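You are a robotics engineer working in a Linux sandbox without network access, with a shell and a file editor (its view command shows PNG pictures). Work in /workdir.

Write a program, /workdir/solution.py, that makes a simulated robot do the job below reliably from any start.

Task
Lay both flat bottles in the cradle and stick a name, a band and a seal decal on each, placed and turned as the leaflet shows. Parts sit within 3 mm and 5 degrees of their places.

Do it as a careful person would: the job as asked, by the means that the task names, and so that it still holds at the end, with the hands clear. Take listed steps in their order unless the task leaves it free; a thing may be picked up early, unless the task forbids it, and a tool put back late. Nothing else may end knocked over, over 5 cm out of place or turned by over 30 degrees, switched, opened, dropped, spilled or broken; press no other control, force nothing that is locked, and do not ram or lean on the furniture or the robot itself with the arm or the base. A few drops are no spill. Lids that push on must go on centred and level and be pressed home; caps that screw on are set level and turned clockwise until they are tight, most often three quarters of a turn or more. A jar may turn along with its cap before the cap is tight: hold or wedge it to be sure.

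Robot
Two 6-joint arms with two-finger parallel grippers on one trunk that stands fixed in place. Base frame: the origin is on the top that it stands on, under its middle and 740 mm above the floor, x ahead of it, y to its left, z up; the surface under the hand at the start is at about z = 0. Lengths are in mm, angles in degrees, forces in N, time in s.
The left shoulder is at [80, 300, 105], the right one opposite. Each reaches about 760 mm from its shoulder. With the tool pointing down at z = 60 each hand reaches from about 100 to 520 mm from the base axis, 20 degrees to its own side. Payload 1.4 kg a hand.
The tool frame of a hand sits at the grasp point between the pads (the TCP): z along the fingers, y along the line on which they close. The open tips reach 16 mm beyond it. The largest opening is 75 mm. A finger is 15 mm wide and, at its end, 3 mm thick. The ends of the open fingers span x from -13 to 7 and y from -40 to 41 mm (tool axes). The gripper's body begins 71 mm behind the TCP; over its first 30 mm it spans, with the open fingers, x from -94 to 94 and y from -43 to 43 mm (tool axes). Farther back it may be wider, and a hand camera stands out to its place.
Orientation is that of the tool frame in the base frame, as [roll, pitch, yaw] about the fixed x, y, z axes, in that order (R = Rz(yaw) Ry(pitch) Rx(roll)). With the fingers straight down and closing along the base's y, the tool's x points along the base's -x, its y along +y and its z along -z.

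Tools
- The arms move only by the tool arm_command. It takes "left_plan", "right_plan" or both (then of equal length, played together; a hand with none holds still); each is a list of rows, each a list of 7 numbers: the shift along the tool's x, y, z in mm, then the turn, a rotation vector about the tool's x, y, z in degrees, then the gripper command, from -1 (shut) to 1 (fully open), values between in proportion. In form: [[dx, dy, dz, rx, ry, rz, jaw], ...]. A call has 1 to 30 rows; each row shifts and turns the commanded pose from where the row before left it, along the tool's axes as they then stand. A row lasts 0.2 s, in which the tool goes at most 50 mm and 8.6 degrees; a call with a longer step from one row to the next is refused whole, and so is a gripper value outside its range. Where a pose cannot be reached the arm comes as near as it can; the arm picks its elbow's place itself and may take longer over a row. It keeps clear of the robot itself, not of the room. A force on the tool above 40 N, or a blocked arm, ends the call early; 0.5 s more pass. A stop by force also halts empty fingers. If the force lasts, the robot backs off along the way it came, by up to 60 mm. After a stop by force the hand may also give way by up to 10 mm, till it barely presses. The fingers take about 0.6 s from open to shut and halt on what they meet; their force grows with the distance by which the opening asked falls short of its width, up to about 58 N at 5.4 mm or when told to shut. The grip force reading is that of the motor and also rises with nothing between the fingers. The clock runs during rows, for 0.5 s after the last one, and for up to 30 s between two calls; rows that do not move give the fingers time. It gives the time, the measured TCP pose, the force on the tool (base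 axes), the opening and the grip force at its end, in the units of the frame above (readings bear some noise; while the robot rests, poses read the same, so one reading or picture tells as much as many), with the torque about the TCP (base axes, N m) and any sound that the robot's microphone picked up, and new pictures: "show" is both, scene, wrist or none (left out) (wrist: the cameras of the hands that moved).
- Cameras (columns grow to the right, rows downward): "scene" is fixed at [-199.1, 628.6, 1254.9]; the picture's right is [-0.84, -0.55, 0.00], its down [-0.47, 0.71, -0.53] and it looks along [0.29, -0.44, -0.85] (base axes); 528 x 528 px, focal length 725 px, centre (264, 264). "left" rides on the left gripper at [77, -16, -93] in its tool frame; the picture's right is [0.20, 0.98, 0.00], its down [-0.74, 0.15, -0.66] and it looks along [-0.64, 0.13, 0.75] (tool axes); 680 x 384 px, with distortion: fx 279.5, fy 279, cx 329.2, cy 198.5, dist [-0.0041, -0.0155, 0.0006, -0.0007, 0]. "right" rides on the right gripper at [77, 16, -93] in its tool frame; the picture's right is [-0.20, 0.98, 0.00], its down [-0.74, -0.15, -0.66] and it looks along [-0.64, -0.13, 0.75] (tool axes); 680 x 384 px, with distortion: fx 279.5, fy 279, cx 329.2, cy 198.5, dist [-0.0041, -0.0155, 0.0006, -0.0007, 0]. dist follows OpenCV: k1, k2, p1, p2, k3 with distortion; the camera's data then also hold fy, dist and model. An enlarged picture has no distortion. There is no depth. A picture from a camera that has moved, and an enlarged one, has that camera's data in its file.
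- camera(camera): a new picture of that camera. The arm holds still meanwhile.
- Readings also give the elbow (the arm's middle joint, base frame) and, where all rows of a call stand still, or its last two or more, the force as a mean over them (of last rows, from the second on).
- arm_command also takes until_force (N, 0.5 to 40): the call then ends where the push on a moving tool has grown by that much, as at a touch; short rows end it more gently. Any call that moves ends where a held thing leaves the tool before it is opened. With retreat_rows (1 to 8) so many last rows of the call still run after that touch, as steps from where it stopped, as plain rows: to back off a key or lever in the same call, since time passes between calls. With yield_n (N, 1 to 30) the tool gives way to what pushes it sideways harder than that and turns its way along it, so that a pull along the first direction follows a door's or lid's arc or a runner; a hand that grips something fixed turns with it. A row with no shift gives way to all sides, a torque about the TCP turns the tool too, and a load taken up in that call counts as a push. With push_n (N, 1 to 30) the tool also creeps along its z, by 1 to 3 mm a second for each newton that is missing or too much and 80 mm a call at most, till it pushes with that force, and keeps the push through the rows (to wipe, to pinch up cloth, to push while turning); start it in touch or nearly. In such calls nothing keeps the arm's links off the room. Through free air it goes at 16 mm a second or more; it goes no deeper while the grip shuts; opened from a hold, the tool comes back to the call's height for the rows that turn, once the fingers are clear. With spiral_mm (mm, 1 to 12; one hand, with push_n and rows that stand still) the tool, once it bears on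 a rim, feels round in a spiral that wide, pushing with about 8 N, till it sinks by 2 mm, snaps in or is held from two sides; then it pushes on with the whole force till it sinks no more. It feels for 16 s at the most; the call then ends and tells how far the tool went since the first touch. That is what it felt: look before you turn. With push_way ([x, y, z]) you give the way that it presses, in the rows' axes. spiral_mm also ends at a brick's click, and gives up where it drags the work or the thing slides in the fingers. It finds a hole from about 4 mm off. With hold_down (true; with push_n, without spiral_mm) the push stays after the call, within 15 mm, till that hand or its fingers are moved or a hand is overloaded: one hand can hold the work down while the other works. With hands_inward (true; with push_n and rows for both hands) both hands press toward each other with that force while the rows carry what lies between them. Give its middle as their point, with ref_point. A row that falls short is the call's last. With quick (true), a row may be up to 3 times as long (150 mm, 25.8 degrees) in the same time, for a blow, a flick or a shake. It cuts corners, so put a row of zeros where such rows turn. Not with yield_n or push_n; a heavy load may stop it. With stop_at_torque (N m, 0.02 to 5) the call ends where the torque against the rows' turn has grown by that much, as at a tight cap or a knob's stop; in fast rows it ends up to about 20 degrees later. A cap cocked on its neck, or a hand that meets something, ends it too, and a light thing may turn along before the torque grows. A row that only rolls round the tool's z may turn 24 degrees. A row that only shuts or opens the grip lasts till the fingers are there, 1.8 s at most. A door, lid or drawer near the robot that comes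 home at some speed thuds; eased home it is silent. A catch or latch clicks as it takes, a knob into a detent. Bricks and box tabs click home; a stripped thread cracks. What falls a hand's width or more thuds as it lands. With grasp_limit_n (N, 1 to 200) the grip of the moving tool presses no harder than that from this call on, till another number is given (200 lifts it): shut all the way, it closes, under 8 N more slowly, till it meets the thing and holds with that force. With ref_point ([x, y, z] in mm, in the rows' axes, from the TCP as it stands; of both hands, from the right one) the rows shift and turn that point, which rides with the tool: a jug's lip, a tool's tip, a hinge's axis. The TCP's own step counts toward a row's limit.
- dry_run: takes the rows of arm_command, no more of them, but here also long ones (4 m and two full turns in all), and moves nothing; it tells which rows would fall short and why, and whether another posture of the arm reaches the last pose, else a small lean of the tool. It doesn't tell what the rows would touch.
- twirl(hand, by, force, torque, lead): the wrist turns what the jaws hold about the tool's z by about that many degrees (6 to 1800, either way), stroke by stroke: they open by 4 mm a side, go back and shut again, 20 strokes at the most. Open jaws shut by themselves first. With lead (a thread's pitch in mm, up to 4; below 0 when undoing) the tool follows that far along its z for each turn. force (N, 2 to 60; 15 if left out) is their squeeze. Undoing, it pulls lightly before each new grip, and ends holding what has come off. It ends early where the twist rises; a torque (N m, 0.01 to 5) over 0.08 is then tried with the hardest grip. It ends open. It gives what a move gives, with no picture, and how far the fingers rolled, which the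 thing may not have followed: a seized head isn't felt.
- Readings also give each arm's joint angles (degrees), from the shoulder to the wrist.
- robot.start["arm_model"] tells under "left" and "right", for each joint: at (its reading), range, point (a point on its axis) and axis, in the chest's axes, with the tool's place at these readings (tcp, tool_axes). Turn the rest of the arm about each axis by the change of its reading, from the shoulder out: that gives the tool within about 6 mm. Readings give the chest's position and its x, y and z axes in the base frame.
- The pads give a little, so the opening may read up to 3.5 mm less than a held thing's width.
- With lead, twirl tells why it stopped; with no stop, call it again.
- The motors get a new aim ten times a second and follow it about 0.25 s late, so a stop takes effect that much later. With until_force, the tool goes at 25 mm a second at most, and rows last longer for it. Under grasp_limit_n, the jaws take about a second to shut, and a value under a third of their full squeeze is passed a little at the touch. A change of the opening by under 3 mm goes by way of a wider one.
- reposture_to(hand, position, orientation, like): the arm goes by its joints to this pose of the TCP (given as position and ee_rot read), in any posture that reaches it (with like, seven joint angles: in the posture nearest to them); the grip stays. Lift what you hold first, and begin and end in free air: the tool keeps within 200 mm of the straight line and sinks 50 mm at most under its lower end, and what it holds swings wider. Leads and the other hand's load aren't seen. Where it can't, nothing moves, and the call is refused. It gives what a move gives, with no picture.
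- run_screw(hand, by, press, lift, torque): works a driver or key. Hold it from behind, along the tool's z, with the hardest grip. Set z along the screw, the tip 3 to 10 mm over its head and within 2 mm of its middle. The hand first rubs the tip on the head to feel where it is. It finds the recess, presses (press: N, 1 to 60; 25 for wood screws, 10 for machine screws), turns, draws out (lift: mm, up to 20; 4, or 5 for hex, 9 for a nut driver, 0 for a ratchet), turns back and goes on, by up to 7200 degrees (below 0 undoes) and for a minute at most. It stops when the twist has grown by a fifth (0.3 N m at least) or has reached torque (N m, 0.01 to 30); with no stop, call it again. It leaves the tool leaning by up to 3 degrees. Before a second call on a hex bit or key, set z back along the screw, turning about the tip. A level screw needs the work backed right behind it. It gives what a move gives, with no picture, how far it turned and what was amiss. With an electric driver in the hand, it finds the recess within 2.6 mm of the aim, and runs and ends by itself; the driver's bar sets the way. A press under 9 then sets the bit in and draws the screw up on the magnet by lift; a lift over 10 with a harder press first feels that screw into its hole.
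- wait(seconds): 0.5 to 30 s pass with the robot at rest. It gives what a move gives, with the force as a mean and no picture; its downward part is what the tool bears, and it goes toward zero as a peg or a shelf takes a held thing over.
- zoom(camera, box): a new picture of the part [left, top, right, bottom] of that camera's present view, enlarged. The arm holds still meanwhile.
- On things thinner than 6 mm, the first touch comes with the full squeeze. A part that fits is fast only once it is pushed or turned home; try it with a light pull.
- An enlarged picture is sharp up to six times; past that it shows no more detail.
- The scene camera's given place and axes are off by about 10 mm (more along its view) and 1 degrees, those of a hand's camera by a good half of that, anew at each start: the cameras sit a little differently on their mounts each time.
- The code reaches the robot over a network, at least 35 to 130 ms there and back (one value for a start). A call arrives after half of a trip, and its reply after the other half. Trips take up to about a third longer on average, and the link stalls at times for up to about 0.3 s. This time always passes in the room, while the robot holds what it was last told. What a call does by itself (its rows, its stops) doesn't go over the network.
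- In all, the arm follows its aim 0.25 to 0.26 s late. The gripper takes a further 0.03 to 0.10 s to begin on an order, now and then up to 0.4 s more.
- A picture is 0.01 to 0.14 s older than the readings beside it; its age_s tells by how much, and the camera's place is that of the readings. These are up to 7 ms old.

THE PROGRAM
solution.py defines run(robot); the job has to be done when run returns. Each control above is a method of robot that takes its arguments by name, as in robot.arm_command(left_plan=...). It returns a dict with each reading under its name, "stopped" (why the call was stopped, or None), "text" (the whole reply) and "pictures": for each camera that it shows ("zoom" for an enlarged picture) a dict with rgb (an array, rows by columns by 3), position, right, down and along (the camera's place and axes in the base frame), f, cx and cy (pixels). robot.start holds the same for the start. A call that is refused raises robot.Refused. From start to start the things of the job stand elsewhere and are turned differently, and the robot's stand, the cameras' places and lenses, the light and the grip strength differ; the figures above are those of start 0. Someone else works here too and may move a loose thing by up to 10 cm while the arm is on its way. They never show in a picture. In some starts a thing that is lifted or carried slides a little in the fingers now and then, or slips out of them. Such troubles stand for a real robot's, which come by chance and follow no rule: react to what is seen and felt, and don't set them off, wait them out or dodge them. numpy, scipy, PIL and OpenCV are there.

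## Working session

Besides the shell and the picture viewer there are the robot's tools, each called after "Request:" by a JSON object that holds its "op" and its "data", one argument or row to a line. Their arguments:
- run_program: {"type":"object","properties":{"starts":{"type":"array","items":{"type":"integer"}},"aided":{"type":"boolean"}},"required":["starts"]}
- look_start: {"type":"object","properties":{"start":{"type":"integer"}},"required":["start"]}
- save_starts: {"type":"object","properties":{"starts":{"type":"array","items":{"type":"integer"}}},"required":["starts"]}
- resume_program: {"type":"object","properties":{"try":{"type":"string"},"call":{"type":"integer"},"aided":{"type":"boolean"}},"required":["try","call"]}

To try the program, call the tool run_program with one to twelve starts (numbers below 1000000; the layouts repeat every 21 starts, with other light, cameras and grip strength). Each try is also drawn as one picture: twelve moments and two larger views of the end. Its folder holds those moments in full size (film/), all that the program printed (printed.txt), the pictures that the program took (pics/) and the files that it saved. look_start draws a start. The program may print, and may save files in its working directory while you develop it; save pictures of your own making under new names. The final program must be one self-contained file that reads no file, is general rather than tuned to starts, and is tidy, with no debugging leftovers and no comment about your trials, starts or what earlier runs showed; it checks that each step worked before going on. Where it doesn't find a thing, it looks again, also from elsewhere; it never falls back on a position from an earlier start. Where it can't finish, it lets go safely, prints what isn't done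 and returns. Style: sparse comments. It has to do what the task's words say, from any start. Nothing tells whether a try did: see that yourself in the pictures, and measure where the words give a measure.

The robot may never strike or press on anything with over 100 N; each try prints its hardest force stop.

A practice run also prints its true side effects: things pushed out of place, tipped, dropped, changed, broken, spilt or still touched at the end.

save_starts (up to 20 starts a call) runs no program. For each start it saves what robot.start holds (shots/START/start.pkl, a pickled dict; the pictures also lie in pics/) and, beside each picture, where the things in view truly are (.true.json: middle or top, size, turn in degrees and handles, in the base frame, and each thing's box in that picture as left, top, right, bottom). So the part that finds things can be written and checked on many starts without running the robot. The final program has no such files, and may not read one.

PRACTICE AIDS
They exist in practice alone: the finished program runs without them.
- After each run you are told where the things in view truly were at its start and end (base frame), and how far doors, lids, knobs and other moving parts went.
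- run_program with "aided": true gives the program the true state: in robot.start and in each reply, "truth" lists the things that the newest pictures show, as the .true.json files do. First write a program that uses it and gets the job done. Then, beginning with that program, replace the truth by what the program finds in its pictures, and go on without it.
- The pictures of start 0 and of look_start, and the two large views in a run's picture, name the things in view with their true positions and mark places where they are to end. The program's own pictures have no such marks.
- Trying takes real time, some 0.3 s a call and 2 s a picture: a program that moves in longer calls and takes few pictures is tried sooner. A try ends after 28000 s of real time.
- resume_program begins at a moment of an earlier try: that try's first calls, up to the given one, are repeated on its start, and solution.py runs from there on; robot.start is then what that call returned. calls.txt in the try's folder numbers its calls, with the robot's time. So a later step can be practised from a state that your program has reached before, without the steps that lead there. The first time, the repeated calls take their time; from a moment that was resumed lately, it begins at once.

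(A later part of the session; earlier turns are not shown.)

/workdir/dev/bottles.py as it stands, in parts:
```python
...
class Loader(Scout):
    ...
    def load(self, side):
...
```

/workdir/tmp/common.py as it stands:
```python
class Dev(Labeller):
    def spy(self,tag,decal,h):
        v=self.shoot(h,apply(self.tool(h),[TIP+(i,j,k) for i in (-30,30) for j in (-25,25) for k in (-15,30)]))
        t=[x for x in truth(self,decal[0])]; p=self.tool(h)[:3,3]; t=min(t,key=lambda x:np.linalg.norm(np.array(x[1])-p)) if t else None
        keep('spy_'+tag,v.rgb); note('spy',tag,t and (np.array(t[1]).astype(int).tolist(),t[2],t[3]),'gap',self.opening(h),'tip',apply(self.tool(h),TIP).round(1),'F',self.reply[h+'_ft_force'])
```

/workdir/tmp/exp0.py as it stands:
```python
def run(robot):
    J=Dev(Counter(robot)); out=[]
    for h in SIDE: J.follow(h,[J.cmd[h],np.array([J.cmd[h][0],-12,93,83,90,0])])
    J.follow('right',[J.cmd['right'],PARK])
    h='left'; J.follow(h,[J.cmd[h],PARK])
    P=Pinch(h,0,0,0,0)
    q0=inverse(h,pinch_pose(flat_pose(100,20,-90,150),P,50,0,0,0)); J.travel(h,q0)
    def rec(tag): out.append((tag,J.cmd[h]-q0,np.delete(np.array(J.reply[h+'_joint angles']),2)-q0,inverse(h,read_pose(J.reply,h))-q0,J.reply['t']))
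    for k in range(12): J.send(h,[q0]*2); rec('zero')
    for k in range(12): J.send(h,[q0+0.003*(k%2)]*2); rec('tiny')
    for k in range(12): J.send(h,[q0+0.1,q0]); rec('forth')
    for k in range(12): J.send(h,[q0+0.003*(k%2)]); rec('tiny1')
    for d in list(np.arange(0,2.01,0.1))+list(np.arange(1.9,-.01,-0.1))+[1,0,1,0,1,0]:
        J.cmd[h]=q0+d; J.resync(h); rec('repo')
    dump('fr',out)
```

Request:
{"op": "resume_program", "data": {
  "try": "034_start12",
  "call": 1,
  "aided": true
}}

```text
start 12: the program ran to its end; ended at 2 s after 0 calls; force stops 0; side effects: none; picture: runs/035_start12/film.png
truly, at the start (base frame, mm): flat red bottle middle [271.0, 341.0, 17.0], turned -68.0 degrees; band decal middle [255.0, 206.0, 75.0], turned 18.0 degrees; name decal middle [273.0, 169.0, 75.0], turned -72.0 degrees; blue seal decal middle [282.0, 124.0, 75.0], turned 18.0 degrees; flat red bottle middle [115.0, -485.0, 17.0], turned -79.0 degrees; band decal middle [268.0, -185.0, 75.0], turned 9.0 degrees; name decal middle [281.0, -224.0, 75.0], turned -81.0 degrees; green seal decal middle [282.0, -270.0, 75.0], turned 9.0 degrees; decal feeder middle [313.0, -222.0, 38.0], turned -81.0 degrees; decal feeder middle [305.0, 176.0, 38.0], turned -72.0 degrees; name decal carton middle [560.0, -390.0, 35.0], turned -87.0 degrees; decal squeegee middle [315.0, -60.0, 30.0], turned -90.0 degrees; leaflet middle [530.0, -24.0, 133.0], turned -89.0 degrees; seal decal carton middle [550.0, -565.0, 35.0], turned -95.0 degrees
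truly, at the end (base frame, mm): flat red bottle middle [271.0, 341.0, 17.0], turned -68.0 degrees; flat red bottle middle [115.0, -485.0, 17.0], turned -79.0 degrees; band decal middle [268.0, -185.0, 75.0], turned 9.0 degrees; name decal middle [281.0, -224.0, 75.0], turned -81.0 degrees; green seal decal middle [282.0, -270.0, 75.0], turned 9.0 degrees; decal feeder middle [313.0, -222.0, 38.0], turned -81.0 degrees; name decal carton middle [560.0, -390.0, 35.0], turned -87.0 degrees; decal feeder middle [305.0, 176.0, 38.0], turned -72.0 degrees; decal squeegee middle [315.0, -60.0, 30.0], turned -90.0 degrees; leaflet middle [530.0, -24.0, 133.0], turned -89.0 degrees; seal decal carton middle [550.0, -565.0, 35.0], turned -95.0 degrees
EXC KeyError('left') [('run0', 1694), ('__init__', 1483), ('__init__', 940), ('__init__', 816)]
```

```bash
cd /workdir; cat > tmp/fr3.py <<'E'
import pickle,glob,numpy as np
np.set_printoptions(precision=2,suppress=True,linewidth=170)
f=sorted(glob.glob('runs/*/fr.pkl'))[-1]; D=pickle.load(open(f,'rb')); print(f)
print('raw-solved std',np.std([x[2]-x[3] for x in D],0))
for tag in ('zero','tiny','forth','tiny1','repo'):
    X=[x for x in D if x[0]==tag]; print(tag)
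    for j in ((0,2,4) if tag!='repo' else range(6)): print('  J%d'%(j+1),' '.join('%d'%round(100*(x[2][j]+x[3][j])/2) for x in X))
E
python tmp/fr3.py
```

```text
runs/034_start4/fr.pkl
raw-solved std [0.28 0.46 0.44 0.45 0.44 0.32]
zero
  J1 
  J3 
  J5 
tiny
  J1 
  J3 
  J5 
forth
  J1 
  J3 
  J5 
tiny1
  J1 
  J3 
  J5 
repo
  J1 
  J2 
  J3 
  J4 
  J5 
  J6 
```

Request:
{"op": "run_program", "data": {
  "starts": [12],
  "aided": true
}}

```text
start 12: the program ran to its end; ended at 106 s after 102 calls; force stops 0; side effects: none; picture: runs/036_start12/film.png
truly, at the start (base frame, mm): flat red bottle middle [271.0, 341.0, 17.0], turned -68.0 degrees; band decal middle [255.0, 206.0, 75.0], turned 18.0 degrees; name decal middle [273.0, 169.0, 75.0], turned -72.0 degrees; blue seal decal middle [282.0, 124.0, 75.0], turned 18.0 degrees; flat red bottle middle [115.0, -485.0, 17.0], turned -79.0 degrees; band decal middle [268.0, -185.0, 75.0], turned 9.0 degrees; name decal middle [281.0, -224.0, 75.0], turned -81.0 degrees; green seal decal middle [282.0, -270.0, 75.0], turned 9.0 degrees; decal feeder middle [313.0, -222.0, 38.0], turned -81.0 degrees; decal feeder middle [305.0, 176.0, 38.0], turned -72.0 degrees; name decal carton middle [560.0, -390.0, 35.0], turned -87.0 degrees; decal squeegee middle [315.0, -60.0, 30.0], turned -90.0 degrees; leaflet middle [530.0, -24.0, 133.0], turned -89.0 degrees; seal decal carton middle [550.0, -565.0, 35.0], turned -95.0 degrees
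truly, at the end (base frame, mm): flat red bottle middle [271.0, 341.0, 17.0], turned -68.0 degrees; band decal middle [255.0, 206.0, 75.0], turned 18.0 degrees; name decal middle [273.0, 169.0, 75.0], turned -72.0 degrees; flat red bottle middle [115.0, -485.0, 17.0], turned -79.0 degrees; band decal middle [268.0, -185.0, 75.0], turned 9.0 degrees; name decal middle [281.0, -224.0, 75.0], turned -81.0 degrees; green seal decal middle [282.0, -270.0, 75.0], turned 9.0 degrees; decal feeder middle [305.0, 176.0, 38.0], turned -72.0 degrees; decal feeder middle [313.0, -222.0, 38.0], turned -81.0 degrees; seal decal carton middle [550.0, -565.0, 35.0], turned -95.0 degrees; name decal carton middle [560.0, -390.0, 35.0], turned -87.0 degrees; leaflet middle [530.0, -24.0, 133.0], turned -89.0 degrees
```

```bash
cd /workdir; python tmp/fr3.py
```

```text
runs/036_start12/fr.pkl
raw-solved std [0.06 0.05 0.05 0.06 0.06 0.06]
zero
  J1 -57 -52 -50 -50 -50 -48 -48 -48 -48 -46 -46 -43
  J3 -79 -77 -76 -76 -75 -70 -70 -68 -68 -67 -67 -65
  J5 -29 -29 -27 -27 -27 -26 -26 -26 -26 -25 -25 -23
tiny
  J1 -41 -44 -37 -37 -36 -36 -36 -34 -34 -38 -34 -34
  J3 -65 -65 -64 -58 -56 -56 -57 -56 -56 -50 -47 -46
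  J5 -22 -27 -21 -21 -19 -19 -19 -18 -18 -21 -18 -18
forth
  J1 -25 -27 -44 -35 -17 -12 -12 -10 -10 -10 -5 -11
  J3 -30 -28 -26 -27 -24 -24 -24 -20 -25 -20 -23 -21
  J5 -16 -23 -26 -23 -20 -16 -16 -15 -15 -15 -15 -15
tiny1
  J1 -11 -11 -4 -11 -6 -6 -6 -6 -6 -4 -4 -4
  J3 -20 -20 -20 -19 -20 -20 -20 -20 -20 -20 -20 -20
  J5 -15 -15 -14 -15 -15 -15 -15 -15 -15 -14 -14 -14
repo
  J1 -4 0 16 7 21 30 42 37 65 59 60 50 76 118 135 123 128 176 171 175 176 159 163 173 164 163 146 153 142 140 137 129 105 106 108 106 39 36 42 33 19 66 6 74 -10 65 18
  J2 -1 -1 -7 -3 9 10 25 30 36 71 70 76 78 121 131 128 129 148 146 154 178 181 187 188 186 186 162 163 152 153 144 138 98 103 98 100 72 64 65 25 25 55 56 77 55 57 55
  J3 -20 -18 -13 -15 -8 30 45 55 55 51 60 63 88 93 91 100 123 144 161 161 163 166 160 160 161 160 166 163 159 144 145 131 133 122 86 83 84 64 64 57 55 60 58 58 53 61 54
  J4 30 28 30 33 34 30 30 30 35 53 51 61 69 73 80 79 90 106 111 112 117 141 145 145 146 152 140 141 142 145 138 142 125 126 128 113 100 112 96 48 50 55 46 61 52 52 51
  J5 -14 -3 0 -5 20 20 46 34 53 55 56 51 66 126 132 123 127 174 168 171 184 171 172 175 173 172 163 163 142 141 143 127 118 119 123 122 45 49 50 32 27 69 11 71 -31 63 15
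  J6 14 14 11 12 9 8 44 49 39 73 74 69 81 124 131 126 127 151 139 180 175 174 177 181 178 177 140 141 142 140 141 117 98 99 104 102 52 49 56 29 17 76 5 79 14 70 11
```

```bash
cd /workdir && ls . dev tmp | head -150 && wc -l dev/*.py && cat go.sh mk.sh
```

```text
.:
dev
go.sh
mk.sh
old
pics
runs
shots
solution.py
start0
tmp

dev:
arm0.py
belief.py
bottles.py
cam.py
decals.py
devtools.py
edge.py
eyes.py
kin.py
layouts.py
load.py
move.py
plan.py
prints.py
rig1.py
room.py
scout.py
things.py

tmp:
008_start11_fit.pkl
a.png
b.png
b1.py
b2.py
b3.py
bottles.pkl
common.py
d1.py
d2.py
d3.py
d4.py
d5.py
d6.py
exp.py
exp0.py
exp_pinch.py
f1.py
flip.py
fr.py
fr2.py
fr3.py
g.py
geo.py
geo2.py
grid.py
km.py
m0.png
m1.png
m2.png
m3.png
mont.py
o1.txt
o2.txt
ov.py
p1.py
p2.py
p3.py
s1.py
s2.py
t1.py
t2.py
t3.py
t4.py
t5.py
up.py
vp.py
vpf.py
   90 dev/arm0.py
  206 dev/belief.py
  110 dev/bottles.py
   46 dev/cam.py
  115 dev/decals.py
   98 dev/devtools.py
  100 dev/edge.py
  130 dev/eyes.py
  100 dev/kin.py
   19 dev/layouts.py
    6 dev/load.py
  158 dev/move.py
  182 dev/plan.py
   75 dev/prints.py
  246 dev/rig1.py
  129 dev/room.py
  121 dev/scout.py
  117 dev/things.py
 2048 total
cd /workdir; sed 's/^def run(/def run0(/' tmp/exp0.py | cat tmp/common.py - > tmp/exp.py
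cat >> tmp/exp.py <<'F'
def run(robot):
    import traceback
    try: run0(robot)
    except Exception as e:
        print('EXC',repr(e)[:200],[(f.name,f.lineno) for f in traceback.extract_tb(e.__traceback__)][-4:])
F
sh mk.sh; python -c "import solution"
cd /workdir; for f in kin room cam edge things prints belief move eyes plan scout bottles decals $EXTRA devtools; do cat dev/$f.py; done > solution.py; cat tmp/exp.py >> solution.py; python -m pyflakes solution.py 2>/dev/null | head
```

```bash
cd /workdir && cat dev/kin.py dev/room.py dev/move.py
```

```text
import copy
import itertools
import math
from collections import namedtuple

import cv2
import numpy as np
from scipy.optimize import least_squares
from scipy.spatial.transform import Rotation

SIDE = {"left": 1, "right": -1}
OTHER = {"left": "right", "right": "left"}
LIMITS = np.array([[-148, 148], [-88, 118], [2, 175], [-88, 88], [2, 178], [-118, 118]], float)
WRIST_TO_TCP = np.array([44.0, 0.0, 166.3])


def rot(axis, deg):
    c, s = math.cos(math.radians(deg)), math.sin(math.radians(deg))
    if axis == "x":
        return np.array([[1, 0, 0], [0, c, -s], [0, s, c]])
    if axis == "y":
        return np.array([[c, 0, s], [0, 1, 0], [-s, 0, c]])
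    return np.array([[c, -s, 0], [s, c, 0], [0, 0, 1]])


def pose(R=None, p=(0, 0, 0)):
    T = np.eye(4)
    if R is not None:
        T[:3, :3] = R
    T[:3, 3] = p
    return T


def flat_pose(x, y, yaw, z=0.0):
    return pose(rot("z", yaw), (x, y, z))


def inv(T):
    return pose(T[:3, :3].T, -T[:3, :3].T @ T[:3, 3])


def apply(T, pts):
    return np.asarray(pts, float) @ T[:3, :3].T + T[:3, 3]


def twist(v):
    """Pose from a shift (mm) and a rotation vector (degrees)."""
    return pose(cv2.Rodrigues(np.radians(np.asarray(v[3:6], float)))[0], v[:3])


def untwist(T):
    return np.r_[T[:3, 3], np.degrees(Rotation.from_matrix(T[:3, :3]).as_rotvec())]


def yaw_of(T):
    return math.degrees(math.atan2(T[1, 0], T[0, 0]))


def wrap(deg):
    return (deg + 180.0) % 360.0 - 180.0


def link_frames(hand, q):
    """Frames after each joint, and the tool frame."""
    s = SIDE[hand]
    T1 = pose(rot("z", -s * q[0]), (60, 300 * s, 105))
    T2 = T1 @ pose(rot("y", q[1]), (20, 0, 0))
    T3 = T2 @ pose(rot("y", q[2]), (0, 0, 264))
    T4 = T3 @ pose(rot("y", q[3]), (-60, 0, 245))
    T5 = T4 @ pose(rot("x", s * (90 - q[4])), (0, 0, 74))
    T6 = T5 @ pose(rot("z", -s * q[5]))
    return [T1, T2, T3, T4, T5, T6, T6 @ pose(None, WRIST_TO_TCP)]


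def forward(hand, q):
    return link_frames(hand, q)[-1]


def inverse(hand, T):
    """Joint angles with the elbow up, or None where the wrist is out of reach."""
    s = SIDE[hand]
    w = T[:3, 3] - T[:3, :3] @ WRIST_TO_TCP - (60, 300 * s, 105)
    az = math.degrees(math.atan2(w[1], w[0]))
    M = rot("z", -az) @ T[:3, :3]
    side = math.degrees(math.asin(np.clip(-M[1, 2], -1, 1)))
    pitch = math.degrees(math.atan2(M[0, 2], M[2, 2]))
    pitch = (pitch + 30) % 360 - 30
    roll = math.degrees(math.atan2(M[1, 0], M[1, 1]))
    r = math.hypot(w[0], w[1]) - 20 - 74 * math.sin(math.radians(pitch))
    z = w[2] - 74 * math.cos(math.radians(pitch))
    a, b, d = 264.0, math.hypot(60, 245), math.hypot(r, z)
    if not abs(a - b) + 1 < d < a + b - 1:
        return None
    q2 = math.degrees(math.atan2(r, z) - math.acos((a * a + d * d - b * b) / (2 * a * d)))
    q3 = math.degrees(math.acos((d * d - a * a - b * b) / (2 * a * b)) + math.atan2(60, 245))
    return np.array([-s * az, q2, q3, pitch - q2 - q3, 90 - s * side, -s * roll])


def joint_room(q):
    return -99.0 if q is None else float(min((q - LIMITS[:, 0]).min(), (LIMITS[:, 1] - q).min()))


# ---------------------------------------------------------------- clearance and paths

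LINK_BALLS = [  # frame index, centre, radius
    (0, (0, 0, -65), 45), (0, (12, 0, -5), 50),
    (1, (0, 0, 55), 38), (1, (0, 0, 100), 34), (1, (0, 0, 145), 34), (1, (0, 0, 190), 36), (1, (0, 0, 230), 42),
    (2, (0, 0, 0), 48), (2, (-45, 0, 45), 42), (2, (-60, 0, 95), 30), (2, (-60, 0, 140), 28),
    (2, (-60, 0, 185), 30), (3, (0, 0, 0), 42), (3, (-35, 0, 40), 26), (3, (-58, 0, 74), 34),
    (3, (-82, 0, 74), 33), (5, (0, 0, 0), 34), (5, (0, 0, 32), 31), (5, (0, 0, 60), 31),
]
BODY_BALLS = [((x, y, -80), 15) for x in (-78, -52, -27, -3) for y in (-30, 0, 30)] + [
    ((-78, 0, -103), 16), ((5, 0, -120), 9), ((30, -6, -114), 9), ((55, -12, -108), 11), ((82, -17, -100), 19)]
BLADE_BALLS = [((1, 1.5, 11), 6), ((-1, 2, 1), 8), ((-3, 3, -11), 10), ((-3, 5, -26), 10), ((-18, 5, -26), 10),
               ((-3, 8, -43), 11), ((-28, 8, -43), 13), ((-3, 10, -60), 12), ((-28, 10, -60), 13),
               ((-52, 10, -58), 13), ((-75, 10, -64), 11)]
MAST = np.array([(0, 0, 10, 52), (0, 0, 55, 42)] + [(-0.36 * (z - 70), 0, z, 27) for z in range(90, 560, 30)], float)
N_LINK = len(LINK_BALLS)
N_TIP = 10  # the last balls are the ends of the two fingers
_link_frame = np.array([b[0] for b in LINK_BALLS])
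_link_point = np.array([b[1] for b in LINK_BALLS], float)


def hand_balls(hand, gap):
    blades = [(c[0], s * (c[1] + gap / 2), c[2], r) for c, r in BLADE_BALLS[::-1] for s in (1, -1)]
    return np.array([(c[0], c[1] * SIDE[hand], c[2], r) for c, r in BODY_BALLS] + blades, float)


def arm_balls(hand, q, tool):
    F = np.array(link_frames(hand, q))
    G = F[_link_frame]
    links = np.einsum("nij,nj->ni", G[:, :3, :3], _link_point) + G[:, :3, 3]
    return np.c_[np.r_[links, apply(F[-1], tool[:, :3])], np.r_[[b[2] for b in LINK_BALLS], tool[:, 3]]]


def ball_gaps(a, b):
    d = np.sqrt(((a[:, None, :3] - b[None, :, :3]) ** 2).sum(2))
    return (d - a[:, 3:] - b[:, 3]).min(1)


class Space:
    """Free space of one arm among boxes (pose, half sizes), the mast, the table and the other arm."""

    def __init__(self, hand, boxes, other, tool, base=np.eye(4), bias=np.zeros(6)):
        self.hand, self.tool, self.base, self.bias = hand, tool, base, bias
        self.into = np.array([inv(T) for T, _ in boxes])
        self.half = np.array([h for _, h in boxes], float)
        self.fixed = np.r_[MAST, other]

    def distance(self, p):
        out = np.abs(p @ self.into[:, :3, :3].transpose(0, 2, 1) + self.into[:, None, :3, 3]) - self.half[:, None]
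        d = np.linalg.norm(np.maximum(out, 0), axis=2) + np.minimum(out.max(2), 0)
        return np.minimum(d.min(0), p[:, 2])

    def room_gaps(self, q):
        b = arm_balls(self.hand, q + self.bias, self.tool)[2:]
        return self.distance(apply(self.base, b[:, :3])) - b[:, 3]

    def robot_gaps(self, q):
        b = arm_balls(self.hand, q, self.tool)
        gaps = ball_gaps(b[2:], self.fixed)
        gaps[11:] = np.minimum(gaps[11:], ball_gaps(b[13:], b[:7]))
        gaps[N_LINK - 2:] = np.minimum(gaps[N_LINK - 2:], ball_gaps(b[N_LINK:], b[7:11]))
        return gaps

    def clearance(self, q, tips=True):
        if joint_room(q) < 1.5:
            return -99.0
        room = self.room_gaps(q)
        return float(min(room.min() if tips else room[:-N_TIP].min(), self.robot_gaps(q).min() - 4))

    def line_free(self, a, b, need):
        n = int(np.abs((b - a) * (1, 1, 1, 0.7, 0.5, 0.4)).max() / 1.6) + 1
        order = sorted(range(1, n + 1), key=lambda k: -(k & -k))
        return all(self.clearance(a + (b - a) * k / n) >= need(a + (b - a) * k / n) for k in order)

    def path(self, start, goal, margin=18.0):
        """Joint path by two growing trees; the margin is relaxed close to tight ends."""
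        ends = [(q, min(self.clearance(q), margin) - 1.5) for q in (start, goal)]

        def need(q):
            return min([margin] + [c + 0.8 * max(np.abs(q - e).max() - 3, 0) for e, c in ends])

        if self.line_free(start, goal, need):
            return [start, goal]
        rng = np.random.default_rng(1)
        low = np.maximum(np.minimum(start, goal) - (35, 45, 35, 50, 40, 50), LIMITS[:, 0] + 4)
        high = np.minimum(np.maximum(start, goal) + (35, 15, 25, 25, 40, 50), LIMITS[:, 1] - 4)
        trees = [([start], [-1]), ([goal], [-1])]

        def grow(tree, target, reach):
            nodes, parents = tree
            i = int(np.argmin(np.linalg.norm(np.array(nodes) - target, axis=1)))
            step = target - nodes[i]
            new = nodes[i] + step * min(1.0, reach / (np.linalg.norm(step) + 1e-9))
            if not self.line_free(nodes[i], new, need):
                return False
            nodes.append(new)
            parents.append(i)
            return True

        def chain(tree):
            i, out = len(tree[0]) - 1, []
            while i >= 0:
                out.append(tree[0][i])
                i = tree[1][i]
            return out

        for k in range(900):
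            a, b = trees[k % 2], trees[1 - k % 2]
            if grow(a, rng.uniform(low, high), rng.choice((12, 30, 60))) and grow(b, a[0][-1], 1e3):
                way = chain(trees[0])[::-1] + chain(trees[1])[1:]
                break
        else:
            return None
        for _ in range(25):
            if len(way) < 3:
                break
            i, j = sorted(rng.choice(len(way) - 1, 2, replace=False))
            a, b = (way[n] + (way[n + 1] - way[n]) * rng.choice((0, rng.random(), 1)) for n in (i, j))
            if self.line_free(a, b, need):
                way = way[:i + 1] + [a, b] + way[j + 1:]
                way = [q for n, q in enumerate(way) if n == 0 or np.abs(q - way[n - 1]).max() > 1e-6]
        return way


def box(T, low, high):
    low, high = np.array(low, float), np.array(high, float)
    return T @ pose(None, (low + high) / 2), (high - low) / 2


# ---------------------------------------------------------------- moving the arms

TIP = np.array([-1.0, 0.0, 16.0])
SLACK = np.array([0.3, 0.75, 0.52, 0.55, 0.5, 0.38])  # how far each joint trails its command
DROOP = np.array([0.0, -0.05, -0.22, 0.0, -0.08, 0.0])
JOINT_SETS = [list(c) for n in (1, 2, 3, 4, 6) for c in itertools.combinations(range(6), n)]


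class Trouble(Exception):
    pass


def read_pose(reply, hand):
    R = Rotation.from_euler("xyz", reply[hand + "_ee_rot"], degrees=True).as_matrix()
    return pose(R, reply[hand + "_position"])


def read_joints(reply, hand):
    q = np.delete(np.array(reply[hand + "_joint angles"], float), 2)
    solved = inverse(hand, read_pose(reply, hand))
    return q if solved is None or np.abs(solved - q).max() > 0.5 else (q + solved) / 2


def tip_error(now, goal):
    turn = untwist(pose(goal[:3, :3] @ now[:3, :3].T))[3:]
    return np.r_[apply(goal, TIP) - apply(now, TIP), turn]


def shifted(T, x=0.0, y=0.0, z=0.0):
    return pose(None, (x, y, z)) @ T


class Arms:
    """Keeps track of both arms' commands and brings the tools to true poses."""

    def __init__(self, robot):
        self.robot, self.reply = robot, robot.start
        self.cmd = {h: self.q(h) for h in SIDE}
        self.gap = {h: self.opening(h) for h in SIDE}
        self.adrift = set(SIDE)
        self.lens = {h: View(robot.start["pictures"][h]) for h in SIDE}
        self.belief = Belief({h: inv(read_pose(self.reply, h)) @ self.lens[h].told for h in SIDE})

    def q(self, h):
        return read_joints(self.reply, h)

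    def opening(self, h):
        return self.reply[h + "_finger_gap"]

    def stance(self, h):
        return Stance(h, self.q(h), self.cmd[h] - self.q(h), self.opening(h))

    def tool(self, h):
        return self.belief.tool(self.stance(h))

    def rows(self, h, start, plan, gaps):
        poses = [forward(h, q) for q in [start, *plan]]
        return [[*map(float, untwist(inv(a) @ b)), float(min(1.0, g / 37.5 - 1))]
                for a, b, g in zip(poses, poses[1:], gaps)]

    def send(self, h, plan, gaps=None, **options):
        """Plays joint commands, one a row; tells whether the arm went through with them."""
        gaps = [self.gap[h]] * len(plan) if gaps is None else gaps
        before, done = self.q(h), True
        for k in range(0, len(plan), 30):
            rows = self.rows(h, self.cmd[h], plan[k:k + 30], gaps[k:k + 30])
            self.reply = self.robot.arm_command(**{h + "_plan": rows}, **options)
            self.cmd[h], self.gap[h] = plan[k + len(rows) - 1], gaps[k + len(rows) - 1]
            if self.reply["stopped"] or "out of reach" in self.reply["text"]:
                note("stopped:", self.reply["stopped"] or self.reply["text"][:400])
                self.cmd[h], done = self.q(h), False
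                self.adrift.add(h)
                break
        self.belief.moved(h, np.abs(self.q(h) - before).max())
        return done

    def grip(self, h, gap, **options):
        self.send(h, [self.cmd[h]], [gap], **options)

    def resync(self, h):
        """Rows are relative, so after a stop the command is set anew as an absolute pose."""
        T = forward(h, self.cmd[h])
        angles = Rotation.from_matrix(T[:3, :3]).as_euler("xyz", degrees=True)
        try:
            self.reply = self.robot.reposture_to(hand=h, position=T[:3, 3].tolist(), orientation=angles.tolist(),
                                                 like=np.insert(self.cmd[h], 2, 0).tolist())
            self.adrift.discard(h)
        except self.robot.Refused:
            pass

    def follow(self, h, way, mm=35.0):
        """Goes along a path that is straight in the joints."""
        plan = []
        for a, b in zip(way, way[1:]):
            n = int(np.abs(b - a).max() / 8) + 1
            while True:
                qs = [a + (b - a) * k / n for k in range(1, n + 1)]
                steps = np.array(self.rows(h, a, qs, [0] * n))
                if (np.linalg.norm(steps[:, :3], axis=1).max() < mm
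                        and np.linalg.norm(steps[:, 3:6], axis=1).max() < 8.2):
                    break
                n += 1
            plan += qs
        done = self.send(h, plan + plan[-1:])
        if done and h in self.adrift:
            self.resync(h)
        return done

    def glide(self, h, targets, mm=5.0, gaps=None, **options):
        """Goes in straight lines through true poses, each joint led by its slack. Gaps: one for each pose."""
        A, at, cmd, plan = self.tool(h), self.q(h), self.cmd[h], []
        for T in targets:
            v = untwist(inv(A) @ T)
            n = 1 if gaps else int(max(np.linalg.norm(v[:3]) / mm, np.linalg.norm(v[3:]) / 4)) + 1
            for k in range(1, n + 1):
                q = self.belief.joints(h, A @ twist(v * k / n), cmd - at)
                if joint_room(q) < 0.3 or np.abs(q - at).max() > 25:
                    raise Trouble("a pose is out of reach")
                moving = np.abs(q - at) > 0.15
                cmd = np.where(moving, q + np.sign(q - at) * SLACK * 0.9 + DROOP, cmd)
                at = np.where(moving, q, at)
                plan.append(np.clip(cmd, LIMITS[:, 0] + 0.3, LIMITS[:, 1] - 0.3))
            A = T
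        if gaps:
            return self.send(h, plan + plan[-1:], [self.gap[h], *gaps], **options)
        return self.send(h, plan + plan[-1:], **options)

    def settle(self, h, T, tol=0.9, tries=8):
        """Nudges as few joints as will do, since each one moves in small jerks. Gives the tip's distance."""
        weight = np.array([1, 1, 1, 0.55, 0.55, 0.55])
        for left in range(tries, -1, -1):
            miss = tip_error(self.tool(h), T)
            off = np.linalg.norm(miss[:3])
            if not left or off > 15 or (off < tol and np.linalg.norm(miss[3:]) < 1.5):
                note("  settle", tries - left, miss.round(1))
                return off
            q, best = self.q(h), (np.inf, None)
            J = np.array([tip_error(forward(h, q), forward(h, q + e * 0.01)) * 100 * weight for e in np.eye(6)]).T
            for joints in JOINT_SETS:
                A, step = J[:, joints], np.zeros(6)
                step[joints] = np.linalg.solve(A.T @ A + 0.05 * np.eye(len(joints)), A.T @ (miss * weight))
                cost = np.sum((J @ step - miss * weight) ** 2) + 0.13 ** 2 * np.sum(A ** 2)
                if cost < best[0] and np.abs(step[joints]).min() > 0.12 and joint_room(q + step) > 1.1:
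                    best = cost, step
            if best[1] is None:
                return off
            step, lag = best[1], self.cmd[h] - q - DROOP
            lead = np.maximum(SLACK * 0.9, np.sign(step) * lag - 0.5 * np.abs(step)) * np.sign(step)
            cmd = q + DROOP + np.where(step != 0, step + lead, np.clip(lag, -0.6 * SLACK, 0.6 * SLACK))
            if not self.send(h, [cmd, cmd]):
                return off

    def reach(self, h, T, mm=5.0, tol=0.9, tries=8):
        if not self.glide(h, [T], mm):
            raise Trouble("the %s arm was stopped" % h)
        return self.settle(h, T, tol, tries)
```

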